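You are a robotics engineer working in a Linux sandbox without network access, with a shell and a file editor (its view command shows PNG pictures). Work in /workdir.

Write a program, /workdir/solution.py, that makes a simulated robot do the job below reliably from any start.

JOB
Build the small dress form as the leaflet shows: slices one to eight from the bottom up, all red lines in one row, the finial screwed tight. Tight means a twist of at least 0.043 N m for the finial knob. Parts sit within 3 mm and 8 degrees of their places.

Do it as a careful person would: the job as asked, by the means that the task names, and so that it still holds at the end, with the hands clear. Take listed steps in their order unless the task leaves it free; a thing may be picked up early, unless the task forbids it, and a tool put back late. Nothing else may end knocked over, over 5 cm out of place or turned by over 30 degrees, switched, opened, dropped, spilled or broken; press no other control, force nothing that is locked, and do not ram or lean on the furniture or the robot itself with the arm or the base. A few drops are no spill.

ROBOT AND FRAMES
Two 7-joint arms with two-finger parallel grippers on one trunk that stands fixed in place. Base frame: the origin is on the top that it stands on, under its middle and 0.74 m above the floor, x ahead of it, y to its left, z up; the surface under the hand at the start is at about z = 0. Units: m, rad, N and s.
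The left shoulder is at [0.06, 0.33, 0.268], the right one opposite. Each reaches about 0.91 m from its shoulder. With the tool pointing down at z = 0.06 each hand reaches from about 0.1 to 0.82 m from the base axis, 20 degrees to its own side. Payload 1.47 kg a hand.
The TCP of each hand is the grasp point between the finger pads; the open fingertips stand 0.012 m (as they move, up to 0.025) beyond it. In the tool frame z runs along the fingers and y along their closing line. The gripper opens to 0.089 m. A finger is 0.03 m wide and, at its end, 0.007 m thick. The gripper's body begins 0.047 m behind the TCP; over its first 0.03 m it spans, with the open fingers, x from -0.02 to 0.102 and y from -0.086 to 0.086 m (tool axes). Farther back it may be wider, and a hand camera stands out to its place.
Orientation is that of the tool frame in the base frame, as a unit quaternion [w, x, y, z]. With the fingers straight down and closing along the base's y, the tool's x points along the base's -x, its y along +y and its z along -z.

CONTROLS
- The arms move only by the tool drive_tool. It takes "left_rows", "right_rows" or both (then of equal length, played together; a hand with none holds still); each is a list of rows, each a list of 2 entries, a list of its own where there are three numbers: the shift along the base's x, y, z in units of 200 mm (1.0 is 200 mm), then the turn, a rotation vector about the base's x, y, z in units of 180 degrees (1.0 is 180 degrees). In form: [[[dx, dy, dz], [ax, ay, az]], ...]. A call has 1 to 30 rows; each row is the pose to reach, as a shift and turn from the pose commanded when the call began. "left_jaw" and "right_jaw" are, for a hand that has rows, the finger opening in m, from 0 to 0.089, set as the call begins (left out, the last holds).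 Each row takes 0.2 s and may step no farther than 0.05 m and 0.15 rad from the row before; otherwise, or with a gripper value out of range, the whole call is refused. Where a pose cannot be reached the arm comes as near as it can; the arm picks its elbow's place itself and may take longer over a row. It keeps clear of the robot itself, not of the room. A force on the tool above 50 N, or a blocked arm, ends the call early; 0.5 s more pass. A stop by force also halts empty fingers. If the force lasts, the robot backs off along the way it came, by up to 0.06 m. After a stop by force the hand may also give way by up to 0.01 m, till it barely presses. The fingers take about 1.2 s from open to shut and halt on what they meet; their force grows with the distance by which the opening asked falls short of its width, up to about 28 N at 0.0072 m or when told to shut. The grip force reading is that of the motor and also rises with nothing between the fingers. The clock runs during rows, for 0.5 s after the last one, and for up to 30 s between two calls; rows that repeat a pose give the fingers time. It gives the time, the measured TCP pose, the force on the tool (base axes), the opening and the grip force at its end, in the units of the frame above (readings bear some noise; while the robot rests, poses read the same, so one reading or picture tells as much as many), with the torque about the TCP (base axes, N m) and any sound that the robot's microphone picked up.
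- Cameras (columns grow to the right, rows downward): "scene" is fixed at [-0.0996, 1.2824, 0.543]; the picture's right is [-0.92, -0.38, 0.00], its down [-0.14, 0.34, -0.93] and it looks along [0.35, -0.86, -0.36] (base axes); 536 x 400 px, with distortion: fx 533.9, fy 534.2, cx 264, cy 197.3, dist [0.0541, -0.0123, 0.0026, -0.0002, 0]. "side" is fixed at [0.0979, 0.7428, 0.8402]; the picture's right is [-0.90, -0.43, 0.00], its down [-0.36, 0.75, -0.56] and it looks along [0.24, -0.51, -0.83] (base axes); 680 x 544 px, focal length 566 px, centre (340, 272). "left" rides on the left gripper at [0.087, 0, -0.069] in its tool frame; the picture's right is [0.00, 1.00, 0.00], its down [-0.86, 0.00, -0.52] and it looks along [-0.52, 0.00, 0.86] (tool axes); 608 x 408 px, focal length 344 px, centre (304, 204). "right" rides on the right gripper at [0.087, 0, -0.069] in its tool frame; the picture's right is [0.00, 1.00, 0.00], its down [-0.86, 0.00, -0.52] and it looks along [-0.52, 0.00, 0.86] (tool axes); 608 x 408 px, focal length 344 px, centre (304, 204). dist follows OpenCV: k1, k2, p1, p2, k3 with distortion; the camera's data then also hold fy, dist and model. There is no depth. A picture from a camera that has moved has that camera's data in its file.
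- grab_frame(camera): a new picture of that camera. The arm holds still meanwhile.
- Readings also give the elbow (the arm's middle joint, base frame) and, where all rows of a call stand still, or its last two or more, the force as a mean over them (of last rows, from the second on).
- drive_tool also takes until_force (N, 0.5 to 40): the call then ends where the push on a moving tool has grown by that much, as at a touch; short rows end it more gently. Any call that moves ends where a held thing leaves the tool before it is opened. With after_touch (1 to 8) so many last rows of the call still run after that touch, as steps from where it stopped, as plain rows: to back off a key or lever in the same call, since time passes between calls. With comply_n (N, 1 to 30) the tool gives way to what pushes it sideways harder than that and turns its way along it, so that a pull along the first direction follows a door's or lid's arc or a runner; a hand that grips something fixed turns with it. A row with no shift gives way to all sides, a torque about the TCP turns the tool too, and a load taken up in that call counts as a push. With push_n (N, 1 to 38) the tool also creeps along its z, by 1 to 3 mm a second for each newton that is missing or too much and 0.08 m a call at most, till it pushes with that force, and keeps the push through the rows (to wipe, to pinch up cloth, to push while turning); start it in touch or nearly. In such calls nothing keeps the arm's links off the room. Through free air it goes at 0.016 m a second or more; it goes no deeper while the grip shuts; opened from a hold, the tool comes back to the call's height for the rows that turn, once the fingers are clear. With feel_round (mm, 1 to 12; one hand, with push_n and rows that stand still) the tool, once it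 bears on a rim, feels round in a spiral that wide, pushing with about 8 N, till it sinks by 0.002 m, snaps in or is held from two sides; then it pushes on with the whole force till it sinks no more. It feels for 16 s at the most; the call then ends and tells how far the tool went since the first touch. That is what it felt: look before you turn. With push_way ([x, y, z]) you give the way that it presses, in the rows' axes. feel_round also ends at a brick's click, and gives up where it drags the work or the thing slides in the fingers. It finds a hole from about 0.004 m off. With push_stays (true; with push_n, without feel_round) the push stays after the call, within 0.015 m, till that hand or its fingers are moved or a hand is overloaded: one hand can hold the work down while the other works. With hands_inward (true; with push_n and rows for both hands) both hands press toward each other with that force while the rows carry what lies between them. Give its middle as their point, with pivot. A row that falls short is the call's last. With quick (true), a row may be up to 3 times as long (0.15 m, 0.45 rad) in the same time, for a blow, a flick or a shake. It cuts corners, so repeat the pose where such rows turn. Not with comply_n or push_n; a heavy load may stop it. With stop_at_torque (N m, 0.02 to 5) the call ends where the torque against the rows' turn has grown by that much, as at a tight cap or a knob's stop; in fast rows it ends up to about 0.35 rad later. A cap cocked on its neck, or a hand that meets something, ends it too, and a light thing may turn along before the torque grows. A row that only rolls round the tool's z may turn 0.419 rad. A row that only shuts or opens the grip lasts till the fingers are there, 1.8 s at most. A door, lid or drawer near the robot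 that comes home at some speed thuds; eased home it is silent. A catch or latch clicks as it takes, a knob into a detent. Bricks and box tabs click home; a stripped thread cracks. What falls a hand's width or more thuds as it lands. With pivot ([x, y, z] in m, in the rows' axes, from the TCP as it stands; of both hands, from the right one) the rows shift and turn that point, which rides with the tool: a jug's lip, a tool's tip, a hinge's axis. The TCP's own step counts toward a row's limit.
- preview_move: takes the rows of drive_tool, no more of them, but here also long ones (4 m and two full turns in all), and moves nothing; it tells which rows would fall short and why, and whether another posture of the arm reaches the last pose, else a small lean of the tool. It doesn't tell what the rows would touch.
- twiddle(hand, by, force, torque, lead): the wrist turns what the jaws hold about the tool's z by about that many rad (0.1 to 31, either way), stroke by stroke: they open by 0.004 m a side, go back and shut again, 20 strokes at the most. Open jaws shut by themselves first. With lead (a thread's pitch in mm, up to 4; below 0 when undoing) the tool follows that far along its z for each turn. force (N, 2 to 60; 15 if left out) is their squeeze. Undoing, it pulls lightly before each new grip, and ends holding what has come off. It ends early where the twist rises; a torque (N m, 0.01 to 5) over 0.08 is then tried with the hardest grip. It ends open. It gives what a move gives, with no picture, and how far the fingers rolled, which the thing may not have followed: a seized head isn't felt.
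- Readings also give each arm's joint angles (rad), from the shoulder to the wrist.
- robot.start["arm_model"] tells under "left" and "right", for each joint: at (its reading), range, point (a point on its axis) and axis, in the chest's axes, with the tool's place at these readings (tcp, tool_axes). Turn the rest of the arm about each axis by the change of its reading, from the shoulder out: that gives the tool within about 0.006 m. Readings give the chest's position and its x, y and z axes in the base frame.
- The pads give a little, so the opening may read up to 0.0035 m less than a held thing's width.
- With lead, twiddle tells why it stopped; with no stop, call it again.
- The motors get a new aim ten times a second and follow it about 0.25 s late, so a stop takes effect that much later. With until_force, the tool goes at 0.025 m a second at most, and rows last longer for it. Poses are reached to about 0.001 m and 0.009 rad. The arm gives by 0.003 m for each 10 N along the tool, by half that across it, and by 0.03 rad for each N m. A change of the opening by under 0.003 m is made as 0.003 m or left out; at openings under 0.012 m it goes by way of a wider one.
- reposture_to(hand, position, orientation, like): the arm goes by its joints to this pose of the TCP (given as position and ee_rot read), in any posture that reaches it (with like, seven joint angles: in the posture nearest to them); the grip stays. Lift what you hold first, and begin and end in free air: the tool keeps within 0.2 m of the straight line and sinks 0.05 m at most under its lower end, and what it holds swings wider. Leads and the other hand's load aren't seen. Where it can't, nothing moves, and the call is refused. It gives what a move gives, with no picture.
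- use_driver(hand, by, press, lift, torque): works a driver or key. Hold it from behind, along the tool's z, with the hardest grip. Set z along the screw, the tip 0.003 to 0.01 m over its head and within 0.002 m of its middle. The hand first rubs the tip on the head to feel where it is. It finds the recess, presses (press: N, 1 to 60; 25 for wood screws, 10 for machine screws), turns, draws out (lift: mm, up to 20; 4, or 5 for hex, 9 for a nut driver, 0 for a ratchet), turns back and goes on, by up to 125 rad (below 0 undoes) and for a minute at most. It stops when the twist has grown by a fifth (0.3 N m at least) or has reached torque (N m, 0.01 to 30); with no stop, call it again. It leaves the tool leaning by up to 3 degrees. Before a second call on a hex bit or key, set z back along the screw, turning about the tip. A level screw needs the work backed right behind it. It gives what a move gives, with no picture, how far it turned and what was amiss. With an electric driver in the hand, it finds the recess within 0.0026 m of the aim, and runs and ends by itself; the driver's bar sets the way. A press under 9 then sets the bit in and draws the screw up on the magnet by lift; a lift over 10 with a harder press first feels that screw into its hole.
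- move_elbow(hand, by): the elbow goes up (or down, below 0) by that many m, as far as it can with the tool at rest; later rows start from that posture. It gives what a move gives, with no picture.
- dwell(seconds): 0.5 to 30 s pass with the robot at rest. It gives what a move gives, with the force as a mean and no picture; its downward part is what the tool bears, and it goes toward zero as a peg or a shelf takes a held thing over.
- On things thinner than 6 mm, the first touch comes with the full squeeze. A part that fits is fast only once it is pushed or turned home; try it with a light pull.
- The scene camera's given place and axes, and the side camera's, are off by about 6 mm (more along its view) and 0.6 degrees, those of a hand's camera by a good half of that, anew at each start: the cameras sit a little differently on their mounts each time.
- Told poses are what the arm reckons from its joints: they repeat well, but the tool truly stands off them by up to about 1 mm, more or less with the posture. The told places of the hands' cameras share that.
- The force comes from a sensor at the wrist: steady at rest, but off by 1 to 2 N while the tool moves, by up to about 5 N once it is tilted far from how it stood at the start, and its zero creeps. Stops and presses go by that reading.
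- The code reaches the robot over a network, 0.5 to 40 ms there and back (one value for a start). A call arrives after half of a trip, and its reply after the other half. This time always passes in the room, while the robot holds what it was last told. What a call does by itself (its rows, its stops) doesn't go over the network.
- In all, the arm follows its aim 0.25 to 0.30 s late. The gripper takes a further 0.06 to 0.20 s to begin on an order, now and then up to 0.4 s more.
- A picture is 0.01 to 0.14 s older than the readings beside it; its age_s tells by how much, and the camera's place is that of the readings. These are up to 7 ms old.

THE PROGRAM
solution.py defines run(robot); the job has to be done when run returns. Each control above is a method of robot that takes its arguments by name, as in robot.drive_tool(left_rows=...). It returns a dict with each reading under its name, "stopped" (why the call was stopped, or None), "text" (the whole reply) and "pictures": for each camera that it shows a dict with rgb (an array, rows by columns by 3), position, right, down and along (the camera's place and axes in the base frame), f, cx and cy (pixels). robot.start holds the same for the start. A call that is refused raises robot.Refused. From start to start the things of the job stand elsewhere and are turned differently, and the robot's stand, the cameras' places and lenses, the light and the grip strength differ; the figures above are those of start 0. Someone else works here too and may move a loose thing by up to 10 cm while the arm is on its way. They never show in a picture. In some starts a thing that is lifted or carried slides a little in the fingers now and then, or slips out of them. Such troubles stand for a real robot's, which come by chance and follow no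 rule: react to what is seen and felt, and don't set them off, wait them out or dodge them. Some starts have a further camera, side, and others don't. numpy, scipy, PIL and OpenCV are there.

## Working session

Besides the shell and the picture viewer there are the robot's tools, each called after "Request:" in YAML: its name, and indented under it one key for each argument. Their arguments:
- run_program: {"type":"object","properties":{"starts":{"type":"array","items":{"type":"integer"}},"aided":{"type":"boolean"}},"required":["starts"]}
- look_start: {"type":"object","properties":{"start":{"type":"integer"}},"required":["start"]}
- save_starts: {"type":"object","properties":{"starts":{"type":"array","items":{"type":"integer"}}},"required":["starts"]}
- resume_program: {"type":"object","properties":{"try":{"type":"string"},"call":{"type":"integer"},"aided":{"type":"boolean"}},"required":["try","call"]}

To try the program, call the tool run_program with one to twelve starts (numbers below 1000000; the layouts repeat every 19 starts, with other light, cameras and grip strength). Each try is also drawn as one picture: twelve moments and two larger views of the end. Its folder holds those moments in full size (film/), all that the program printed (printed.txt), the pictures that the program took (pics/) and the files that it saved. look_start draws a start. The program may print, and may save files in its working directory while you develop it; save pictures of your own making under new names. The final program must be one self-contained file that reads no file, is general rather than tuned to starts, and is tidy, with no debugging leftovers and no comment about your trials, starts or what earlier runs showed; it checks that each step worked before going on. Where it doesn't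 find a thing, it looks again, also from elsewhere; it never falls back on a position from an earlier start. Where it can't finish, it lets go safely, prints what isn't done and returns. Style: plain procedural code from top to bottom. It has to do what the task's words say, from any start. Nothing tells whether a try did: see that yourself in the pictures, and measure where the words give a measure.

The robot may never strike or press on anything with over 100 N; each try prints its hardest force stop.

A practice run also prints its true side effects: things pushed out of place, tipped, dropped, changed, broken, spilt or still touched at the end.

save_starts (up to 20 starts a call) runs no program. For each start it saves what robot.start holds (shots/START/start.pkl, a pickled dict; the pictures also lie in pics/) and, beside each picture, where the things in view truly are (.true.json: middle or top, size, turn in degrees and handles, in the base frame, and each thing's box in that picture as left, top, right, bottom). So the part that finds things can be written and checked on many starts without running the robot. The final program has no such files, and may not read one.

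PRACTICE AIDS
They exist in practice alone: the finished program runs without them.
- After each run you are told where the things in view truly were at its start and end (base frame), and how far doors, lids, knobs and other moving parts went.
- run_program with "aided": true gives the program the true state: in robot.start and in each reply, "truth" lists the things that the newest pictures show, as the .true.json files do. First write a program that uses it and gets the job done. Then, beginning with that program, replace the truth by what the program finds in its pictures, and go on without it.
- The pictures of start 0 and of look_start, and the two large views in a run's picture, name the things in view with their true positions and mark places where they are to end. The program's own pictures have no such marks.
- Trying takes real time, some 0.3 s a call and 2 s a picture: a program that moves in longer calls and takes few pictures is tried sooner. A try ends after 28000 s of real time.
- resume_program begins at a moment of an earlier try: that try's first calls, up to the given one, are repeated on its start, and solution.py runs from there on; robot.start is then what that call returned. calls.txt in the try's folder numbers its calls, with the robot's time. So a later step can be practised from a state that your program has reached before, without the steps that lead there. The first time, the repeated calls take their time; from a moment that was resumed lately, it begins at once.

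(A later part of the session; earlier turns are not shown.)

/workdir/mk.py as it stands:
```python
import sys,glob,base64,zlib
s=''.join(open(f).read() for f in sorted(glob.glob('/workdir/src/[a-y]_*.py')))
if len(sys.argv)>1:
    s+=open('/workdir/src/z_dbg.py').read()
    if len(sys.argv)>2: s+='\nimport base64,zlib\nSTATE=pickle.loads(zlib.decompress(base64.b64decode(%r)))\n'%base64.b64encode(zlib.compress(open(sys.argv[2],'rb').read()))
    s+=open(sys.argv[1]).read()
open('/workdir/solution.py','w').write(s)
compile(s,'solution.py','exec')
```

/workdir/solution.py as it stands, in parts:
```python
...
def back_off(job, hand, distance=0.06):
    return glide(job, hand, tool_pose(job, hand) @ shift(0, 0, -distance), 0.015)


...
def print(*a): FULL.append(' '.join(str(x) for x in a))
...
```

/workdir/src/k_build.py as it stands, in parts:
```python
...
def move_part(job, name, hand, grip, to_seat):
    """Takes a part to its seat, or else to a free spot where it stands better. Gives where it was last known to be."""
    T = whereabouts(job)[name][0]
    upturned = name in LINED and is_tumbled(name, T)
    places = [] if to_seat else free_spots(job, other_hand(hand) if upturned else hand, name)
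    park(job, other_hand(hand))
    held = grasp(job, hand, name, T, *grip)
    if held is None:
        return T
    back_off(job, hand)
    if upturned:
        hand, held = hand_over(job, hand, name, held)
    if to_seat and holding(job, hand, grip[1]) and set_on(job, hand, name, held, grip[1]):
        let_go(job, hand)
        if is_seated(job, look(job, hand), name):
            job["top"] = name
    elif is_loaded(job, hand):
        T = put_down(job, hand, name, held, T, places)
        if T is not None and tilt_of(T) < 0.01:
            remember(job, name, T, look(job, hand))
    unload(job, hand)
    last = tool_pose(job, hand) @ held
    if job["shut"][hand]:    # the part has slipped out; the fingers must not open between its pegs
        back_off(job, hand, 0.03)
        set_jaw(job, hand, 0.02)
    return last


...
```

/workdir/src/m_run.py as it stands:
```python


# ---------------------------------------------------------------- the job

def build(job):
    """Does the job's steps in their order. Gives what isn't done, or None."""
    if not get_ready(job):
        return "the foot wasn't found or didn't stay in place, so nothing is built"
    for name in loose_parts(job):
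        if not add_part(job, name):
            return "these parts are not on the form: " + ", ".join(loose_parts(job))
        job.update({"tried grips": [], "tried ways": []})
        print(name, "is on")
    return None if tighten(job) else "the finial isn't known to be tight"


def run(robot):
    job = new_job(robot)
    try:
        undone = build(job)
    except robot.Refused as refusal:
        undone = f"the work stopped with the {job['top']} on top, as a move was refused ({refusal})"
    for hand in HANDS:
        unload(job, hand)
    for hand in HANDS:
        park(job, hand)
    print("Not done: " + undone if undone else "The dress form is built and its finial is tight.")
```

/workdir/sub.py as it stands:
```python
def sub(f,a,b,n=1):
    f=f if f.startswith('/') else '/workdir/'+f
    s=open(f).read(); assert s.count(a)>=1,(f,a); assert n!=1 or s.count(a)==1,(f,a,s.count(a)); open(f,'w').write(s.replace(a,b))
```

Request:
run_program:
  starts: [151,152,153,154,155,156,157,158,159,160,161,162]

```text
start 151: the program ran to its end; ended at 780 s after 483 calls; force stops 0; side effects: none; picture: runs/047_start151/film.png
truly, at the start (base frame, m): dress form foot middle [0.363, -0.001, 0.015], turned -178.0 degrees; turned stem middle [0.198, -0.158, 0.018], turned 79.0 degrees; oval plate middle [0.272, 0.173, 0.016], turned -90.0 degrees; thigh slice middle [0.371, -0.163, 0.019], turned -82.0 degrees; hip slice middle [0.445, 0.297, 0.019], turned -97.0 degrees; high hip slice middle [0.465, -0.281, 0.019], turned -77.0 degrees; waist slice middle [0.356, 0.173, 0.019], turned -93.0 degrees; midriff slice middle [0.375, -0.287, 0.019], turned -80.0 degrees; bust slice middle [0.154, 0.229, 0.013], turned 8.0 degrees; chest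 slice middle [0.45, -0.158, 0.019], turned -84.0 degrees; shoulder slice middle [0.356, 0.297, 0.019], turned -82.0 degrees; neck block middle [0.438, 0.143, 0.018], turned -178.0 degrees; finial knob middle [0.296, -0.34, 0.017], turned 19.0 degrees; dress form leaflet middle [0.632, 0.036, 0.133], turned -91.0 degrees; stem tray middle [0.373, -0.225, 0.005], turned -86.0 degrees; slice tray middle [0.357, 0.235, 0.005], turned -90.0 degrees
truly, at the end (base frame, m): dress form foot middle [0.363, -0.001, 0.015], turned -178.0 degrees; turned stem middle [0.363, -0.001, 0.036], turned 3.0 degrees; oval plate middle [0.363, -0.002, 0.056], turned -176.0 degrees; thigh slice middle [0.363, -0.003, 0.071], turned -176.0 degrees; hip slice middle [0.364, -0.003, 0.089], turned -176.0 degrees; high hip slice middle [0.363, -0.003, 0.107], turned -176.0 degrees; waist slice middle [0.363, -0.001, 0.124], turned -176.0 degrees; midriff slice middle [0.362, 0.002, 0.142], turned -175.0 degrees; bust slice middle [0.362, 0.004, 0.16], turned -175.0 degrees; chest slice middle [0.362, 0.004, 0.178], turned -177.0 degrees; shoulder slice middle [0.363, 0.0, 0.196], turned -178.0 degrees; neck block middle [0.363, 0.0, 0.213], turned 93.0 degrees; finial knob middle [0.363, 0.0, 0.228], turned 109.0 degrees; yellow t-shirt middle [0.341, 0.557, 0.032], its own corners (two of the hem, then the upper outer ends) [[0.337, 0.636, 0.001], [0.345, 0.564, 0.001], [0.243, 0.508, 0.001], [0.418, 0.612, 0.001]], the middle of its top edge [0.318, 0.473, 0.005], 20% lying open; slice tray middle [0.357, 0.235, 0.005], turned -90.0 degrees; stem tray middle [0.373, -0.225, 0.005], turned -86.0 degrees
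#341 t416 grasp left neck block -> None
#441 t542 has_caught right -> True
The dress form is built and its finial is tight. t780 calls 483 cpu 24 lower 28 left tool 0 travel fails 0 leant 0 staged 1

start 152: the program ran to its end; ended at 836 s after 502 calls; force stops 0; side effects: none; picture: runs/047_start152/film.png
truly, at the start (base frame, m): dress form foot middle [0.338, 0.162, 0.015], turned 110.0 degrees; turned stem middle [0.237, 0.002, 0.024], turned -93.0 degrees; oval plate middle [0.222, 0.323, 0.016], turned -90.0 degrees; thigh slice middle [0.325, -0.001, 0.019], turned -89.0 degrees; hip slice middle [0.395, 0.447, 0.019], turned -97.0 degrees; high hip slice middle [0.405, -0.129, 0.019], turned -84.0 degrees; waist slice middle [0.32, 0.321, 0.019], turned 41.0 degrees; midriff slice middle [0.301, -0.222, 0.013], turned 136.0 degrees; bust slice middle [0.216, 0.448, 0.019], turned -99.0 degrees; chest slice middle [0.404, -0.005, 0.019], turned -91.0 degrees; shoulder slice middle [0.079, 0.458, 0.013], turned -35.0 degrees; neck block middle [0.327, 0.462, 0.018], turned -56.0 degrees; finial knob middle [0.216, -0.173, 0.017], turned -119.0 degrees; stem tray middle [0.32, -0.063, 0.005], turned -93.0 degrees; slice tray middle [0.307, 0.385, 0.005], turned -90.0 degrees; dress form leaflet middle [0.581, 0.117, 0.133], turned -89.0 degrees
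truly, at the end (base frame, m): dress form foot middle [0.338, 0.162, 0.015], turned 110.0 degrees; turned stem middle [0.338, 0.162, 0.036], turned -71.0 degrees; oval plate middle [0.337, 0.162, 0.056], turned 110.0 degrees; thigh slice middle [0.335, 0.162, 0.071], turned 110.0 degrees; hip slice middle [0.335, 0.161, 0.089], turned 110.0 degrees; high hip slice middle [0.335, 0.161, 0.107], turned 110.0 degrees; waist slice middle [0.337, 0.161, 0.124], turned 110.0 degrees; midriff slice middle [0.34, 0.162, 0.142], turned 110.0 degrees; bust slice middle [0.342, 0.163, 0.16], turned 110.0 degrees; chest slice middle [0.342, 0.163, 0.178], turned 110.0 degrees; shoulder slice middle [0.338, 0.162, 0.196], turned 108.0 degrees; neck block middle [0.337, 0.162, 0.213], turned -160.0 degrees; finial knob middle [0.337, 0.162, 0.228], turned -68.0 degrees; yellow t-shirt middle [0.291, 0.707, 0.032], its own corners (two of the hem, then the upper outer ends) [[0.287, 0.786, 0.001], [0.295, 0.714, 0.001], [0.193, 0.658, 0.001], [0.368, 0.762, 0.001]], the middle of its top edge [0.268, 0.623, 0.005], 20% lying open; stem tray middle [0.32, -0.063, 0.005], turned -93.0 degrees; slice tray middle [0.307, 0.385, 0.005], turned -90.0 degrees
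#105 t127 grasp left plate -> None
The dress form is built and its finial is tight. t836 calls 502 cpu 30 lower 30 left tool 0 travel fails 0 leant 0 staged 3

start 153: the program ran to its end; ended at 682 s after 402 calls; force stops 0; side effects: none; picture: runs/047_start153/film.png
truly, at the start (base frame, m): dress form foot middle [0.283, -0.095, 0.015], turned -95.0 degrees; turned stem middle [0.262, -0.252, 0.024], turned -98.0 degrees; oval plate middle [0.272, 0.073, 0.016], turned -90.0 degrees; thigh slice middle [0.349, -0.263, 0.019], turned -94.0 degrees; hip slice middle [0.445, 0.197, 0.019], turned -97.0 degrees; high hip slice middle [0.419, -0.379, 0.019], turned 68.0 degrees; waist slice middle [0.356, 0.073, 0.019], turned -93.0 degrees; midriff slice middle [0.328, -0.386, 0.019], turned -92.0 degrees; bust slice middle [0.136, 0.175, 0.013], turned 75.0 degrees; chest slice middle [0.428, -0.274, 0.019], turned -96.0 degrees; shoulder slice middle [0.335, 0.17, 0.019], turned 158.0 degrees; neck block middle [0.414, 0.09, 0.018], turned 126.0 degrees; finial knob middle [0.276, -0.351, 0.017], turned 174.0 degrees; dress form leaflet middle [0.616, -0.065, 0.133], turned -89.0 degrees; stem tray middle [0.339, -0.325, 0.005], turned -98.0 degrees; slice tray middle [0.357, 0.135, 0.005], turned -90.0 degrees
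truly, at the end (base frame, m): dress form foot middle [0.284, -0.095, 0.015], turned -95.0 degrees; turned stem middle [0.283, -0.095, 0.036], turned -96.0 degrees; oval plate middle [0.284, -0.095, 0.056], turned -96.0 degrees; thigh slice middle [0.286, -0.095, 0.071], turned -96.0 degrees; hip slice middle [0.286, -0.095, 0.089], turned -95.0 degrees; high hip slice middle [0.286, -0.096, 0.107], turned -95.0 degrees; waist slice middle [0.284, -0.095, 0.124], turned -95.0 degrees; midriff slice middle [0.281, -0.096, 0.142], turned -94.0 degrees; bust slice middle [0.28, -0.095, 0.16], turned -94.0 degrees; chest slice middle [0.28, -0.095, 0.178], turned -94.0 degrees; shoulder slice middle [0.283, -0.095, 0.196], turned -96.0 degrees; neck block middle [0.284, -0.095, 0.213], turned 85.0 degrees; finial knob middle [0.284, -0.095, 0.228], turned 171.0 degrees; yellow t-shirt middle [0.341, 0.457, 0.032], its own corners (two of the hem, then the upper outer ends) [[0.337, 0.536, 0.001], [0.345, 0.464, 0.001], [0.243, 0.408, 0.001], [0.418, 0.512, 0.001]], the middle of its top edge [0.318, 0.373, 0.005], 20% lying open; stem tray middle [0.339, -0.325, 0.005], turned -98.0 degrees; slice tray middle [0.357, 0.135, 0.005], turned -90.0 degrees
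The dress form is built and its finial is tight. t682 calls 402 cpu 21 lower 19 left tool 0 travel fails 0 leant 0 staged 0

start 154: the program ran to its end; ended at 735 s after 437 calls; force stops 0; side effects: none; picture: runs/047_start154/film.png
truly, at the start (base frame, m): dress form foot middle [0.378, 0.206, 0.015], turned 119.0 degrees; turned stem middle [0.162, 0.05, 0.018], turned 171.0 degrees; oval plate middle [0.272, 0.373, 0.016], turned -90.0 degrees; thigh slice middle [0.359, 0.047, 0.019], turned -86.0 degrees; hip slice middle [0.445, 0.497, 0.019], turned -97.0 degrees; high hip slice middle [0.384, -0.078, 0.019], turned 143.0 degrees; waist slice middle [0.356, 0.373, 0.019], turned -93.0 degrees; midriff slice middle [0.275, -0.002, 0.019], turned 127.0 degrees; bust slice middle [0.153, 0.46, 0.013], turned 119.0 degrees; chest slice middle [0.438, 0.047, 0.019], turned -88.0 degrees; shoulder slice middle [0.346, 0.508, 0.019], turned 95.0 degrees; neck block middle [0.458, 0.398, 0.018], turned -50.0 degrees; finial knob middle [0.311, -0.129, 0.017], turned 114.0 degrees; stem tray middle [0.357, -0.015, 0.005], turned -90.0 degrees; slice tray middle [0.357, 0.435, 0.005], turned -90.0 degrees; dress form leaflet middle [0.622, 0.242, 0.133], turned -90.0 degrees
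truly, at the end (base frame, m): dress form foot middle [0.378, 0.206, 0.015], turned 119.0 degrees; turned stem middle [0.378, 0.206, 0.036], turned 119.0 degrees; oval plate middle [0.377, 0.205, 0.056], turned 119.0 degrees; thigh slice middle [0.376, 0.204, 0.071], turned 120.0 degrees; hip slice middle [0.376, 0.204, 0.089], turned 120.0 degrees; high hip slice middle [0.376, 0.204, 0.107], turned 120.0 degrees; waist slice middle [0.378, 0.206, 0.124], turned 121.0 degrees; midriff slice middle [0.38, 0.207, 0.142], turned 120.0 degrees; bust slice middle [0.382, 0.208, 0.16], turned 120.0 degrees; chest slice middle [0.382, 0.208, 0.178], turned 120.0 degrees; shoulder slice middle [0.379, 0.206, 0.196], turned 120.0 degrees; neck block middle [0.378, 0.205, 0.213], turned -149.0 degrees; finial knob middle [0.378, 0.205, 0.228], turned -179.0 degrees; yellow t-shirt middle [0.341, 0.757, 0.032], its own corners (two of the hem, then the upper outer ends) [[0.337, 0.836, 0.001], [0.345, 0.764, 0.001], [0.243, 0.708, 0.001], [0.418, 0.812, 0.001]], the middle of its top edge [0.318, 0.673, 0.005], 20% lying open; slice tray middle [0.357, 0.435, 0.005], turned -90.0 degrees; stem tray middle [0.357, -0.015, 0.005], turned -90.0 degrees
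The dress form is built and its finial is tight. t735 calls 437 cpu 19 lower 23 left tool 0 travel fails 0 leant 0 staged 1

start 155: the program ran to its end; ended at 772 s after 462 calls; force stops 0; side effects: none; picture: runs/047_start155/film.png
truly, at the start (base frame, m): dress form foot middle [0.245, 0.164, 0.015], turned 15.0 degrees; turned stem middle [0.095, 0.008, 0.018], turned -89.0 degrees; oval plate middle [0.222, 0.323, 0.016], turned -90.0 degrees; thigh slice middle [0.25, -0.014, 0.019], turned 83.0 degrees; hip slice middle [0.395, 0.447, 0.019], turned -97.0 degrees; high hip slice middle [0.397, -0.145, 0.019], turned -87.0 degrees; waist slice middle [0.306, 0.323, 0.019], turned -93.0 degrees; midriff slice middle [0.32, -0.111, 0.019], turned 83.0 degrees; bust slice middle [0.101, 0.454, 0.013], turned 160.0 degrees; chest slice middle [0.404, -0.021, 0.019], turned -94.0 degrees; shoulder slice middle [0.306, 0.447, 0.019], turned -82.0 degrees; neck block middle [0.417, 0.311, 0.018], turned -157.0 degrees; finial knob middle [0.257, -0.106, 0.017], turned 176.0 degrees; dress form leaflet middle [0.578, 0.165, 0.133], turned -90.0 degrees; slice tray middle [0.307, 0.385, 0.005], turned -90.0 degrees; stem tray middle [0.316, -0.074, 0.005], turned -96.0 degrees
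truly, at the end (base frame, m): dress form foot middle [0.245, 0.164, 0.015], turned 15.0 degrees; turned stem middle [0.245, 0.164, 0.036], turned -75.0 degrees; oval plate middle [0.245, 0.164, 0.056], turned 15.0 degrees; thigh slice middle [0.244, 0.166, 0.071], turned 15.0 degrees; hip slice middle [0.244, 0.166, 0.089], turned 15.0 degrees; high hip slice middle [0.244, 0.165, 0.107], turned 15.0 degrees; waist slice middle [0.244, 0.163, 0.124], turned 16.0 degrees; midriff slice middle [0.245, 0.161, 0.142], turned 17.0 degrees; bust slice middle [0.246, 0.159, 0.16], turned 17.0 degrees; chest slice middle [0.246, 0.159, 0.178], turned 15.0 degrees; shoulder slice middle [0.244, 0.163, 0.196], turned 13.0 degrees; neck block middle [0.244, 0.164, 0.213], turned 105.0 degrees; finial knob middle [0.244, 0.164, 0.228], turned 159.0 degrees; yellow t-shirt middle [0.291, 0.707, 0.032], its own corners (two of the hem, then the upper outer ends) [[0.287, 0.786, 0.001], [0.295, 0.714, 0.001], [0.193, 0.658, 0.001], [0.368, 0.762, 0.001]], the middle of its top edge [0.268, 0.623, 0.005], 20% lying open; stem tray middle [0.316, -0.074, 0.005], turned -96.0 degrees; slice tray middle [0.307, 0.385, 0.005], turned -90.0 degrees
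#85 t104 grasp right stem -> None
The dress form is built and its finial is tight. t772 calls 462 cpu 29 lower 19 left tool 0 travel fails 2 leant 0 staged 3

start 156: the program ran to its end; ended at 750 s after 459 calls; force stops 0; side effects: none; picture: runs/047_start156/film.png
truly, at the start (base frame, m): dress form foot middle [0.278, 0.213, 0.015], turned -135.0 degrees; turned stem middle [0.157, 0.067, 0.018], turned 121.0 degrees; oval plate middle [0.272, 0.373, 0.016], turned -90.0 degrees; thigh slice middle [0.359, 0.047, 0.019], turned -86.0 degrees; hip slice middle [0.445, 0.497, 0.019], turned -97.0 degrees; high hip slice middle [0.444, -0.077, 0.019], turned -81.0 degrees; waist slice middle [0.361, 0.345, 0.019], turned -105.0 degrees; midriff slice middle [0.32, -0.057, 0.019], turned 121.0 degrees; bust slice middle [0.161, 0.482, 0.013], turned -59.0 degrees; chest slice middle [0.438, 0.047, 0.019], turned -88.0 degrees; shoulder slice middle [0.356, 0.497, 0.019], turned -82.0 degrees; neck block middle [0.425, 0.366, 0.018], turned 154.0 degrees; finial knob middle [0.218, -0.162, 0.011], turned 57.0 degrees; stem tray middle [0.357, -0.015, 0.005], turned -90.0 degrees; dress form leaflet middle [0.619, 0.255, 0.133], turned -93.0 degrees; slice tray middle [0.357, 0.435, 0.005], turned -90.0 degrees
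truly, at the end (base frame, m): dress form foot middle [0.278, 0.213, 0.015], turned -135.0 degrees; turned stem middle [0.278, 0.213, 0.036], turned 135.0 degrees; oval plate middle [0.278, 0.212, 0.056], turned -135.0 degrees; thigh slice middle [0.28, 0.212, 0.071], turned -135.0 degrees; hip slice middle [0.28, 0.212, 0.089], turned -135.0 degrees; high hip slice middle [0.279, 0.212, 0.107], turned -135.0 degrees; waist slice middle [0.278, 0.213, 0.124], turned -134.0 degrees; midriff slice middle [0.276, 0.215, 0.142], turned -134.0 degrees; bust slice middle [0.275, 0.216, 0.16], turned -133.0 degrees; chest slice middle [0.275, 0.216, 0.178], turned -133.0 degrees; shoulder slice middle [0.278, 0.213, 0.196], turned -135.0 degrees; neck block middle [0.278, 0.213, 0.213], turned 46.0 degrees; finial knob middle [0.278, 0.213, 0.228], turned 76.0 degrees; yellow t-shirt middle [0.341, 0.757, 0.032], its own corners (two of the hem, then the upper outer ends) [[0.336, 0.836, 0.001], [0.345, 0.764, 0.001], [0.243, 0.708, 0.001], [0.418, 0.812, 0.001]], the middle of its top edge [0.318, 0.673, 0.005], 20% lying open; slice tray middle [0.357, 0.435, 0.005], turned -90.0 degrees; stem tray middle [0.357, -0.015, 0.005], turned -90.0 degrees
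The dress form is built and its finial is tight. t750 calls 459 cpu 20 lower 34 left tool 0 travel fails 0 leant 0 staged 1

start 157: the program ran to its end; ended at 860 s after 509 calls; force stops 0; side effects: none; picture: runs/047_start157/film.png
truly, at the start (base frame, m): dress form foot middle [0.292, 0.007, 0.015], turned -67.0 degrees; turned stem middle [0.259, -0.157, 0.024], turned -28.0 degrees; oval plate middle [0.272, 0.173, 0.016], turned -90.0 degrees; thigh slice middle [0.368, -0.158, 0.019], turned -85.0 degrees; hip slice middle [0.456, 0.191, 0.019], turned 97.0 degrees; high hip slice middle [0.457, -0.28, 0.019], turned -80.0 degrees; waist slice middle [0.356, 0.173, 0.019], turned -93.0 degrees; midriff slice middle [0.361, -0.263, 0.019], turned 84.0 degrees; bust slice middle [0.285, 0.311, 0.019], turned -49.0 degrees; chest slice middle [0.447, -0.156, 0.019], turned -87.0 degrees; shoulder slice middle [0.168, 0.271, 0.013], turned -80.0 degrees; neck block middle [0.37, 0.306, 0.018], turned -95.0 degrees; finial knob middle [0.271, -0.232, 0.017], turned 135.0 degrees; stem tray middle [0.368, -0.22, 0.005], turned -89.0 degrees; dress form leaflet middle [0.62, 0.007, 0.133], turned -89.0 degrees; slice tray middle [0.357, 0.235, 0.005], turned -90.0 degrees
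truly, at the end (base frame, m): dress form foot middle [0.293, 0.007, 0.015], turned -67.0 degrees; turned stem middle [0.293, 0.007, 0.036], turned 24.0 degrees; oval plate middle [0.294, 0.008, 0.056], turned -66.0 degrees; thigh slice middle [0.295, 0.009, 0.071], turned -66.0 degrees; hip slice middle [0.295, 0.009, 0.089], turned -67.0 degrees; high hip slice middle [0.294, 0.009, 0.107], turned -66.0 degrees; waist slice middle [0.292, 0.008, 0.124], turned -66.0 degrees; midriff slice middle [0.29, 0.007, 0.142], turned -65.0 degrees; bust slice middle [0.289, 0.006, 0.16], turned -65.0 degrees; chest slice middle [0.289, 0.006, 0.178], turned -65.0 degrees; shoulder slice middle [0.292, 0.008, 0.196], turned -67.0 degrees; neck block middle [0.293, 0.009, 0.213], turned -155.0 degrees; finial knob middle [0.293, 0.009, 0.228], turned 161.0 degrees; yellow t-shirt middle [0.341, 0.557, 0.032], its own corners (two of the hem, then the upper outer ends) [[0.337, 0.636, 0.001], [0.345, 0.564, 0.001], [0.243, 0.508, 0.001], [0.418, 0.612, 0.001]], the middle of its top edge [0.318, 0.473, 0.005], 20% lying open; slice tray middle [0.357, 0.235, 0.005], turned -90.0 degrees; stem tray middle [0.368, -0.22, 0.005], turned -89.0 degrees
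#308 t386 set_on left slice 8 -> False
#332 t421 set_on right slice 8 -> False
#459 t594 has_caught right -> True
The dress form is built and its finial is tight. t860 calls 509 cpu 38 lower 26 left tool 2 travel fails 2 leant 0 staged 1

start 158: the program ran to its end; ended at 1010 s after 449 calls; force stops 0; side effects: none; picture: runs/047_start158/film.png
truly, at the start (base frame, m): dress form foot middle [0.227, 0.156, 0.015], turned 47.0 degrees; turned stem middle [0.221, -0.003, 0.024], turned -90.0 degrees; oval plate middle [0.222, 0.323, 0.016], turned -90.0 degrees; thigh slice middle [0.309, -0.003, 0.019], turned -86.0 degrees; hip slice middle [0.395, 0.447, 0.019], turned -97.0 degrees; high hip slice middle [0.392, -0.142, 0.019], turned 31.0 degrees; waist slice middle [0.306, 0.311, 0.019], turned 124.0 degrees; midriff slice middle [0.287, -0.147, 0.019], turned 63.0 degrees; bust slice middle [0.095, 0.442, 0.013], turned 151.0 degrees; chest slice middle [0.392, -0.021, 0.019], turned -76.0 degrees; shoulder slice middle [0.306, 0.447, 0.019], turned -82.0 degrees; neck block middle [0.415, 0.353, 0.018], turned 163.0 degrees; finial knob middle [0.416, -0.219, 0.011], turned 180.0 degrees; stem tray middle [0.307, -0.065, 0.005], turned -90.0 degrees; dress form leaflet middle [0.571, 0.134, 0.133], turned -87.0 degrees; slice tray middle [0.307, 0.385, 0.005], turned -90.0 degrees
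truly, at the end (base frame, m): dress form foot middle [0.227, 0.156, 0.015], turned 47.0 degrees; turned stem middle [0.227, 0.156, 0.036], turned -43.0 degrees; oval plate middle [0.226, 0.157, 0.056], turned 48.0 degrees; thigh slice middle [0.225, 0.158, 0.071], turned 48.0 degrees; hip slice middle [0.225, 0.158, 0.089], turned 48.0 degrees; high hip slice middle [0.226, 0.157, 0.107], turned 48.0 degrees; waist slice middle [0.227, 0.156, 0.124], turned 48.0 degrees; midriff slice middle [0.23, 0.154, 0.142], turned 48.0 degrees; bust slice middle [0.231, 0.153, 0.16], turned 48.0 degrees; chest slice middle [0.231, 0.153, 0.178], turned 48.0 degrees; shoulder slice middle [0.228, 0.156, 0.196], turned 48.0 degrees; neck block middle [0.227, 0.157, 0.213], turned 49.0 degrees; finial knob middle [0.227, 0.157, 0.228], turned -179.0 degrees; yellow t-shirt middle [0.291, 0.707, 0.032], its own corners (two of the hem, then the upper outer ends) [[0.287, 0.786, 0.001], [0.295, 0.714, 0.001], [0.193, 0.658, 0.001], [0.368, 0.762, 0.001]], the middle of its top edge [0.268, 0.623, 0.005], 20% lying open; slice tray middle [0.307, 0.385, 0.005], turned -90.0 degrees; stem tray middle [0.307, -0.065, 0.005], turned -90.0 degrees
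The dress form is built and its finial is tight. t1010 calls 449 cpu 20 lower 23 left tool 0 travel fails 0 leant 0 staged 2

start 159: the program ran to its end; ended at 815 s after 476 calls; force stops 0; side effects: none; picture: runs/047_start159/film.png
truly, at the start (base frame, m): dress form foot middle [0.214, 0.01, 0.015], turned 139.0 degrees; turned stem middle [0.083, -0.145, 0.018], turned 108.0 degrees; oval plate middle [0.172, 0.173, 0.016], turned -90.0 degrees; thigh slice middle [0.263, -0.159, 0.019], turned -82.0 degrees; hip slice middle [0.345, 0.297, 0.019], turned -97.0 degrees; high hip slice middle [0.172, -0.288, 0.019], turned 80.0 degrees; waist slice middle [0.256, 0.173, 0.019], turned -93.0 degrees; midriff slice middle [0.338, -0.372, 0.013], turned 153.0 degrees; bust slice middle [0.059, 0.212, 0.013], turned -79.0 degrees; chest slice middle [0.334, -0.13, 0.019], turned 93.0 degrees; shoulder slice middle [0.215, 0.295, 0.019], turned -99.0 degrees; neck block middle [0.322, 0.149, 0.018], turned 180.0 degrees; finial knob middle [0.182, -0.213, 0.017], turned -71.0 degrees; dress form leaflet middle [0.52, 0.003, 0.133], turned -90.0 degrees; stem tray middle [0.265, -0.221, 0.005], turned -86.0 degrees; slice tray middle [0.257, 0.235, 0.005], turned -90.0 degrees
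truly, at the end (base frame, m): dress form foot middle [0.214, 0.01, 0.015], turned 139.0 degrees; turned stem middle [0.214, 0.01, 0.036], turned 138.0 degrees; oval plate middle [0.214, 0.01, 0.056], turned 139.0 degrees; thigh slice middle [0.213, 0.008, 0.071], turned 139.0 degrees; hip slice middle [0.213, 0.009, 0.089], turned 140.0 degrees; high hip slice middle [0.213, 0.009, 0.107], turned 139.0 degrees; waist slice middle [0.215, 0.011, 0.124], turned 140.0 degrees; midriff slice middle [0.216, 0.013, 0.142], turned 141.0 degrees; bust slice middle [0.217, 0.014, 0.16], turned 141.0 degrees; chest slice middle [0.217, 0.014, 0.178], turned 139.0 degrees; shoulder slice middle [0.214, 0.011, 0.196], turned 137.0 degrees; neck block middle [0.213, 0.011, 0.213], turned 138.0 degrees; finial knob middle [0.213, 0.011, 0.228], turned 5.0 degrees; yellow t-shirt middle [0.241, 0.557, 0.032], its own corners (two of the hem, then the upper outer ends) [[0.237, 0.636, 0.001], [0.245, 0.564, 0.001], [0.143, 0.508, 0.001], [0.318, 0.612, 0.001]], the middle of its top edge [0.218, 0.473, 0.005], 20% lying open; stem tray middle [0.265, -0.221, 0.005], turned -86.0 degrees; slice tray middle [0.257, 0.235, 0.005], turned -90.0 degrees
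#380 t480 set_on left finial -> False
The dress form is built and its finial is tight. t815 calls 476 cpu 42 lower 21 left tool 1 travel fails 1 leant 0 staged 3

start 160: the program ran to its end; ended at 671 s after 381 calls; force stops 0; side effects: none; picture: runs/047_start160/film.png
truly, at the start (base frame, m): dress form foot middle [0.364, -0.036, 0.015], turned -110.0 degrees; turned stem middle [0.16, -0.137, 0.018], turned -117.0 degrees; oval plate middle [0.271, 0.122, 0.016], turned -88.0 degrees; thigh slice middle [0.359, -0.203, 0.019], turned -86.0 degrees; hip slice middle [0.439, 0.253, 0.019], turned -95.0 degrees; high hip slice middle [0.444, -0.327, 0.019], turned -81.0 degrees; waist slice middle [0.356, 0.126, 0.019], turned -91.0 degrees; midriff slice middle [0.354, -0.327, 0.019], turned -84.0 degrees; bust slice middle [0.26, 0.247, 0.019], turned -97.0 degrees; chest slice middle [0.457, -0.182, 0.019], turned 95.0 degrees; shoulder slice middle [0.35, 0.25, 0.019], turned -80.0 degrees; neck block middle [0.466, 0.156, 0.018], turned 28.0 degrees; finial knob middle [0.462, -0.41, 0.011], turned 10.0 degrees; dress form leaflet middle [0.63, -0.044, 0.133], turned -89.0 degrees; stem tray middle [0.357, -0.265, 0.005], turned -90.0 degrees; slice tray middle [0.354, 0.188, 0.005], turned -88.0 degrees
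truly, at the end (base frame, m): dress form foot middle [0.364, -0.036, 0.015], turned -110.0 degrees; turned stem middle [0.364, -0.035, 0.036], turned 160.0 degrees; oval plate middle [0.364, -0.036, 0.056], turned -110.0 degrees; thigh slice middle [0.365, -0.036, 0.071], turned -110.0 degrees; hip slice middle [0.365, -0.036, 0.089], turned -110.0 degrees; high hip slice middle [0.364, -0.036, 0.107], turned -110.0 degrees; waist slice middle [0.362, -0.036, 0.124], turned -110.0 degrees; midriff slice middle [0.36, -0.035, 0.142], turned -110.0 degrees; bust slice middle [0.358, -0.035, 0.16], turned -110.0 degrees; chest slice middle [0.358, -0.034, 0.178], turned -110.0 degrees; shoulder slice middle [0.362, -0.035, 0.196], turned -112.0 degrees; neck block middle [0.363, -0.036, 0.213], turned -20.0 degrees; finial knob middle [0.363, -0.036, 0.228], turned 114.0 degrees; yellow t-shirt middle [0.341, 0.507, 0.032], its own corners (two of the hem, then the upper outer ends) [[0.337, 0.586, 0.001], [0.345, 0.514, 0.001], [0.243, 0.458, 0.001], [0.418, 0.562, 0.001]], the middle of its top edge [0.318, 0.423, 0.005], 20% lying open; stem tray middle [0.357, -0.265, 0.005], turned -90.0 degrees; slice tray middle [0.354, 0.188, 0.005], turned -88.0 degrees
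#299 t373 grasp left neck block -> None
The dress form is built and its finial is tight. t671 calls 381 cpu 22 lower 12 left tool 0 travel fails 2 leant 0 staged 0

start 161: the program ran to its end; ended at 818 s after 485 calls; force stops 0; side effects: none; picture: runs/047_start161/film.png
truly, at the start (base frame, m): dress form foot middle [0.276, 0.216, 0.015], turned -70.0 degrees; turned stem middle [0.023, 0.085, 0.018], turned 32.0 degrees; oval plate middle [0.172, 0.373, 0.016], turned -90.0 degrees; thigh slice middle [0.272, 0.037, 0.019], turned -87.0 degrees; hip slice middle [0.346, 0.455, 0.019], turned 87.0 degrees; high hip slice middle [0.355, -0.089, 0.019], turned -82.0 degrees; waist slice middle [0.256, 0.373, 0.019], turned -93.0 degrees; midriff slice middle [0.248, -0.053, 0.019], turned 4.0 degrees; bust slice middle [0.053, 0.489, 0.013], turned -168.0 degrees; chest slice middle [0.352, 0.035, 0.019], turned -89.0 degrees; shoulder slice middle [0.217, 0.497, 0.019], turned 119.0 degrees; neck block middle [0.314, 0.373, 0.018], turned -3.0 degrees; finial knob middle [0.283, -0.137, 0.017], turned 131.0 degrees; dress form leaflet middle [0.521, 0.21, 0.133], turned -90.0 degrees; slice tray middle [0.257, 0.435, 0.005], turned -90.0 degrees; stem tray middle [0.269, -0.026, 0.005], turned -91.0 degrees
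truly, at the end (base frame, m): dress form foot middle [0.276, 0.216, 0.015], turned -70.0 degrees; turned stem middle [0.276, 0.216, 0.036], turned 20.0 degrees; oval plate middle [0.277, 0.216, 0.056], turned -70.0 degrees; thigh slice middle [0.278, 0.217, 0.071], turned -70.0 degrees; hip slice middle [0.278, 0.217, 0.089], turned -70.0 degrees; high hip slice middle [0.278, 0.217, 0.107], turned -71.0 degrees; waist slice middle [0.276, 0.217, 0.124], turned -71.0 degrees; midriff slice middle [0.274, 0.216, 0.142], turned -70.0 degrees; bust slice middle [0.272, 0.215, 0.16], turned -70.0 degrees; chest slice middle [0.272, 0.215, 0.178], turned -70.0 degrees; shoulder slice middle [0.276, 0.216, 0.196], turned -72.0 degrees; neck block middle [0.277, 0.216, 0.213], turned -70.0 degrees; finial knob middle [0.277, 0.216, 0.228], turned 155.0 degrees; yellow t-shirt middle [0.241, 0.757, 0.032], its own corners (two of the hem, then the upper outer ends) [[0.237, 0.836, 0.001], [0.245, 0.764, 0.001], [0.143, 0.708, 0.001], [0.318, 0.812, 0.001]], the middle of its top edge [0.218, 0.673, 0.005], 20% lying open; slice tray middle [0.257, 0.435, 0.005], turned -90.0 degrees; stem tray middle [0.269, -0.026, 0.005], turned -91.0 degrees
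#80 t98 plan_grip stem -> (None,None,False)
The dress form is built and its finial is tight. t818 calls 485 cpu 36 lower 16 left tool 0 travel fails 3 leant 0 staged 4

start 162: the program ran to its end; ended at 824 s after 489 calls; force stops 0; side effects: none; picture: runs/047_start162/film.png
truly, at the start (base frame, m): dress form foot middle [0.388, 0.009, 0.015], turned -155.0 degrees; turned stem middle [0.142, -0.106, 0.018], turned -132.0 degrees; oval plate middle [0.272, 0.173, 0.016], turned -90.0 degrees; thigh slice middle [0.359, -0.153, 0.019], turned -86.0 degrees; hip slice middle [0.445, 0.297, 0.019], turned -97.0 degrees; high hip slice middle [0.444, -0.277, 0.019], turned -81.0 degrees; waist slice middle [0.356, 0.173, 0.019], turned -93.0 degrees; midriff slice middle [0.267, -0.267, 0.019], turned -15.0 degrees; bust slice middle [0.12, 0.216, 0.013], turned -103.0 degrees; chest slice middle [0.438, -0.153, 0.019], turned -88.0 degrees; shoulder slice middle [0.306, 0.279, 0.019], turned -148.0 degrees; neck block middle [0.41, 0.165, 0.018], turned 20.0 degrees; finial knob middle [0.233, -0.367, 0.011], turned 163.0 degrees; dress form leaflet middle [0.618, 0.026, 0.133], turned -86.0 degrees; stem tray middle [0.357, -0.215, 0.005], turned -90.0 degrees; slice tray middle [0.357, 0.235, 0.005], turned -90.0 degrees
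truly, at the end (base frame, m): dress form foot middle [0.388, 0.009, 0.015], turned -155.0 degrees; turned stem middle [0.388, 0.009, 0.036], turned -156.0 degrees; oval plate middle [0.389, 0.007, 0.056], turned -156.0 degrees; thigh slice middle [0.389, 0.006, 0.071], turned -156.0 degrees; hip slice middle [0.389, 0.006, 0.089], turned -155.0 degrees; high hip slice middle [0.388, 0.006, 0.107], turned -155.0 degrees; waist slice middle [0.388, 0.007, 0.124], turned -155.0 degrees; midriff slice middle [0.387, 0.01, 0.142], turned -154.0 degrees; bust slice middle [0.386, 0.012, 0.16], turned -153.0 degrees; chest slice middle [0.386, 0.012, 0.178], turned -153.0 degrees; shoulder slice middle [0.388, 0.009, 0.196], turned -155.0 degrees; neck block middle [0.389, 0.008, 0.213], turned -64.0 degrees; finial knob middle [0.389, 0.008, 0.228], turned -87.0 degrees; yellow t-shirt middle [0.341, 0.557, 0.032], its own corners (two of the hem, then the upper outer ends) [[0.337, 0.636, 0.001], [0.345, 0.564, 0.001], [0.243, 0.508, 0.001], [0.418, 0.612, 0.001]], the middle of its top edge [0.318, 0.473, 0.005], 20% lying open; slice tray middle [0.357, 0.235, 0.005], turned -90.0 degrees; stem tray middle [0.357, -0.215, 0.005], turned -90.0 degrees
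The dress form is built and its finial is tight. t824 calls 489 cpu 41 lower 32 left tool 1 travel fails 1 leant 0 staged 2
```

```bash
cd /workdir && awk '/plan_steadying/{f=1} f' runs/047_start158/full.txt | cut -c1-150 | grep -v "travel\|park"; echo; grep -n "stem" runs/047_start161/full.txt | head -30 | cut -c1-150; for s in 151 152 153 154 155 156 157 159 160 161 162; do echo -n "$s: "; grep "^   finial" runs/047_start$s/full.txt | sed 's/finial//; s/  */ /g' | awk '{gsub(/[\[\]]/,""); printf "(%s,%s,%s,%s) ",$1,$2,$3,$6}'; echo; done
```

```text
#400 t494 plan_steadying  -> (left,[0.006 -0.005 0.166 y180 t90],0.0547,.)
#403 t498 measure_torso left -> [0.228 0.156 -0.000 y47 t0]
#405 t504 steady left -> True
   finial [0.1 0.1 6.1 0.  0.  1.5]
   ! 411 t576 twiddle fingers rolled: 6.283|strokes: 8
   ! 413 t639 twiddle fingers rolled: 4.538|strokes: 8
   ! 415 t700 twiddle fingers rolled: 4.538|strokes: 8
   ! 417 t762 twiddle fingers rolled: 4.538|strokes: 8
   ! 419 t824 twiddle fingers rolled: 4.538|strokes: 8
   ! 421 t884 twiddle fingers rolled: 6.283|strokes: 7
   ! 423 t944 twiddle fingers rolled: 6.283|strokes: 7
   ! 425 t981 twiddle fingers rolled: 2.234|strokes: 4|stopped: the twist at the wrist rose to the torque asked for
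#429 t986 screw_down right -> True
   finial [ 1.6  1.8  0.   0.   0.  -0.6]
   finial [ 1.3  1.3 -0.3  0.  -0.  -0.9]
   finial [0.8 0.9 0.2 0.  0.  0.4]
   finial [0.5 0.2 0.2 0.  0.  0.5]
#443 t1001 centre_form left -> True
#448 t1008 measure_torso left -> [0.227 0.157 -0.000 y47 t0]
#448 t1008 tighten  -> True
The dress form is built and its finial is tight.

71:#80 t98 plan_grip stem -> (None,None,False)
81:#90 t118 examine stem -> True
82:#90 t118 find_part stem -> True
89:#93 t126 plan_grip stem -> (right,([-0.000 -0.002 0.057 y-90 t163],0.0102,.),False)
90:#93 t126 make_room stem -> False
93:#95 t129 free_spots right stem -> ..
96:   measure stem [ 0.5 -0.5 -0.5 -0.  -0.1 -4.7] edge 0.59 truth 
97:   measure stem [-0.   0.1  0.3 -0.1 -0.1 -0.3] edge 0.61 truth 
98:#104 t140 grasp right stem -> [0.018 0.000 0.054 y-90 t163]
102:#112 t156 put_down right stem -> [0.188 -0.106 0.003 y-23 t0]
104:#113 t156 plan_grip stem -> (right,([0.000 0.000 0.054 y-90 t180],0.0102,.),True)
105:#113 t156 make_room stem -> False
108:   measure stem [ 0.4  1.6  3.  -0.1 -0.1  0.2] edge 0.60 truth 
109:   measure stem [-0.   0.1  0.3 -0.2 -0.  -0.4] edge 0.54 truth 
110:#120 t164 grasp right stem -> [-0.000 0.000 0.054 y-90 t180]
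112:   in hand stem [-0.  -0.9  0.   0.2 -0.3 -0. ] edge 0.61 truth 
114:#123 t168 aim_on_top stem -> [0.276 0.217 0.018 y-70 t0]
115:   in hand stem [-0.1  0.4  0.6 -0.1  0.  -0. ] edge 0.54 truth 
117:#129 t176 press_home right stem -> True
118:   in hand stem [-0.1  0.   0.1 -0.7  0.2 -0. ] edge 0.51 truth 
119:#131 t177 square_up right stem -> None
120:#131 t177 set_on right stem -> True
121:   measure stem [-0.2  0.1 -0.  -0.  -0.   0.1] edge 0.54 truth 
122:#134 t180 is_seated stem -> True
123:#134 t180 add_part stem -> True
124:stem is on
158:   measure stem [ 0.4  0.1  0.7  0.  -0.  -0.4] edge 0.50 truth 
151: (-0.9,1.7,6.3,1.6) (-1.5,2.,-1.,-3.2) (-0.6,0.4,0.3,-0.2) 
152: (0.6,-1.4,5.5,1.4) (0.,0.1,0.3,-1.1) 
153: (-0.1,-0.2,6.8,1.) (-0.,0.7,0.2,-1.8) 
154: (-1.7,0.4,6.2,0.3) (-2.4,0.6,0.,0.2) (-2.3,0.,0.4,0.1) (-1.7,-0.5,0.2,0.5) (-1.8,-0.5,0.2,0.7) 
155: (-0.6,0.4,6.1,2.) (-1.7,-0.8,0.9,-2.5) (-0.6,-0.4,0.1,-1.1) 
156: (0.5,-0.1,5.3,0.3) (0.6,1.3,-0.7,-1.) (0.4,0.7,-0.5,-0.5) 
157: (-1.6,0.6,5.7,0.3) (-0.7,1.2,0.6,-1.7) (-0.9,1.1,0.4,-0.9) (-1.,0.9,0.3,-0.3) (-1.1,0.4,0.2,-0.1) 
159: (0.2,-0.,5.1,2.8) (-1.3,-0.5,0.3,-1.1) (-0.5,-0.2,0.,-0.9) 
160: (0.5,-1.6,5.2,-0.2) (-0.,-0.3,-1.1,-1.8) 
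161: (-0.9,0.8,6.1,-1.2) (-0.,1.6,0.3,-0.8) (-0.2,1.3,0.1,-0.9) (-0.1,0.7,-0.1,-0.2) 
162: (0.4,-0.5,5.7,1.7) (0.5,0.9,1.1,-1.2) (0.3,0.4,0.9,-0.4) 
```

```bash
cd /workdir && python3 - <<'E'
from sub import sub
sub('src/k_build.py','''    if job["shut"][hand]:    # the part has slipped out; the fingers must not open between its pegs
        back_off(job, hand, 0.03)
''','''    if job["shut"][hand]:
        print(f"The {hand} hand has lost hold of: {name}")
        back_off(job, hand, 0.03)    # the fingers must not open between the part's pegs
''')
sub('src/m_run.py','''        print(name, "is on")
''','')
E
cat src/g_tumbled.py; awk 'length>120 {print FILENAME": "FNR}' src/[a-y]_*.py; python3 mk.py; python3 -m pyflakes solution.py 2>&1 | head; cp solution.py old/solution_048.py; rm -rf old/src_048; cp -r src old/src_048; wc solution.py
```

```text
# ---------------------------------------------------------------- recognising a part that has tumbled

def attitudes(step, spins):
    """Rotations that point a part's z every way, about step apart, each spun round z in so many ways."""
    rank, spin = np.mgrid[:int(4 * np.pi / step ** 2), :spins].reshape(2, -1)
    slope, bearing = np.arccos(1 - 2 * rank / rank.max()), 2.4 * rank
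    return Rotation.from_euler("ZYZ", np.column_stack([bearing, slope, 2 * np.pi * spin / spins - bearing])).as_matrix()


def resting_poses(view, name, anchor, places, floor, turns):
    """The part in each attitude on the floor, with its anchor where the view shows each of the places."""
    eye = camera_of(view)[:3, 3]
    rays = np.reshape(places, (-1, 1, 3)) - eye
    height = floor - (turns[:, 2] @ (MODELS[name]["vertices"] - anchor).T).min(1)
    poses = np.tile(np.eye(4), (len(rays), len(turns), 1, 1))
    poses[..., :3, :3] = turns
    poses[..., :3, 3] = eye + rays * (height[:, None] - eye[2]) / rays[..., 2:] - turns @ anchor
    return poses.reshape(-1, 4, 4)


def face_guesses(view, name, floor, allowed):
    """For each spot that may belong to a face of a slice or the plate, the poses that best explain it."""
    eye, turns, guesses = camera_of(view)[:3, 3], attitudes(0.25, 36), []
    for side, mark in zip((1, -1), MODELS[name]["faces"]):
        places, matches = dark_spots(view, 0, 0.005, floor + 0.02, -np.sign(mark["colour"][0])), []
        for place in places[allowed(places)][:24]:
            facing = turns[side * turns[:, :, 2] @ unit(eye - place) > 0.55]
            near = place + np.mgrid[-1:2, -1:2, :1].reshape(3, -1).T * 0.0013
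            poses = resting_poses(view, name, mark["anchor"], near, floor + 0.003, facing)
            scores = mark_score(view, mark, poses).reshape(len(near), -1)
            best = np.argsort(-scores.max(0))[:60]
            matches.append((scores.max(), poses[scores.argmax(0)[best] * len(facing) + best]))
        guesses += [poses for score, poses in sorted(matches, key=lambda match: -match[0])[:3] if score > 0.6]
    return guesses


def blob_guesses(view, name, floor, allowed):
    """For each patch that has the colour of a small round part, that part in all attitudes."""
    places, anchor = dark_spots(view, 2, 0.013, floor + 0.012), MODELS[name]["rise"] / 2 * UP
    disc = MODELS[name]["body"] * [0.6, 0.6, 0]
    return [resting_poses(view, name, anchor, place, floor, attitudes(0.28, 1)) for place in places[allowed(places)][:8]
            if is_material(name, np.log(np.median(pixels(view["rgb"], project(view, place + disc)), 0) + 8))]


def lowest_point(name, T):
    return apply(T, MODELS[name]["vertices"])[:, 2].min()


def tumbled_likeness(view, name, T):
    """How clearly the view shows the part at this pose, whichever side it is seen from (about 0 to 2)."""
    sight = unit(apply(inverse(T), camera_of(view)[:3, 3]))[2]
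    face = MODELS[name]["faces"][int(sight < 0)]
    mark = mark_score(view, face, T[None])[0] if face and abs(sight) > 0.4 else 0.6
    if name in LINED:
        return edge_score(view, name, T) + mark
    return edge_score(view, name, T) + max(figure(view, name, T) + (mark - 0.6) / 3, mark - 0.4)    # a face may shine


def is_convincing(name, score):
    return score > (1.25 if name in LINED else 1.02)


def fit_freely(views, name, T):
    """Fits a part in any attitude to the views, from near T: (likeness, pose)."""
    fits, slack = [], [0.008, 0.008, 0.008, 0.2, 0.2, 0.2 if MODELS[name]["period"] else 1e-5]
    for spin in (0, 0.52, 1.05) if name == "stem" else (0,):
        fit, _ = refine(views, name, T @ turn(0, 0, spin), slack, (8, 7, 6, 5, 4, 3, 2, 2))
        score = np.mean([tumbled_likeness(view, name, fit) for view in views])
        fits.append((score if lowest_point(name, fit) > -0.003 else 0.0, fit))
    return best_of(fits)


def tumbled_guesses(views, name, floor, allowed):
    """For each place at which the first view seems to show the part, the best (likeness, pose) over all views."""
    guesses = []
    for poses in (face_guesses if name in LINED else blob_guesses)(views[0], name, floor, allowed):
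        found = [[best_shift(view, name, T, 0.004 if name in LINED else 0.01) for view in views] for T in poses]
        scores = np.array([np.mean([score for score, _ in shifted]) for shifted in found])
        starts, most = [], 8 if MODELS[name]["period"] else 40
        for k in np.argsort(-scores)[:np.sum(scores > max(0.25, 0.7 * scores.max()))]:
            if len(starts) < most and all(np.linalg.norm(rotvec(inverse(T) @ poses[k])) > 0.45 for T in starts):
                starts.append(np.mean([T for _, T in found[k]], 0))
        guesses += [best_of([fit_freely(views, name, T) for T in starts])] if starts else []
    return sorted(guesses, key=lambda guess: -guess[0])


def likeliest_pose(views, name, guess):
    """The pose, in any attitude and near the guess, that best explains some close views: (likeness, pose)."""
    place, floor = middle_of(name, guess), max(lowest_point(name, guess), 0.0)
    fits = [fit_freely(views, name, search(views[0], name, guess, 0.006))]
    for k in range(len(views)):
        fits += tumbled_guesses(views[k:] + views[:k], name, floor,
                                lambda places: np.hypot(*(places - place)[:, :2].T) < 0.035)
    score, T = best_of(fits)
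    if name == "finial" and is_convincing(name, score):    # it is so round that every attitude has to be tried
        middle = MODELS[name]["rise"] / 2 * UP
        poses = resting_poses(views[0], name, middle, apply(T, middle), 0.0, attitudes(0.3, 1))
        fits += [fit_freely(views, name, shift(*apply(T - pose, middle)) @ pose) for pose in poses]
    return best_of(fits)


def is_tumbled(name, T):
    return tilt_of(T) > (1.9 if name in LINED else 0.6)


def settled(name, T):
    """A measured pose made exact: flat if the part stands on the table or a tray, with y level if it has rolled."""
    x, y, _ = apply(T, MODELS[name]["rise"] * UP)
    floor = TRAY * (T[2, 3] > TRAY / 2)
    if tilt_of(T) < (0.04 if name in LINED else 0.4 if name == "finial" else 0.17):
        return upright(x, y, floor if abs(T[2, 3] - floor) < 0.004 else T[2, 3], yaw_of(T))
    return T @ turn(0, 0, np.arctan2(-T[2, 1], -T[2, 0])) if is_tumbled(name, T) and name not in LINED else T
python3.13: No module named pyflakes
 1975 13030 97740 solution.py
```

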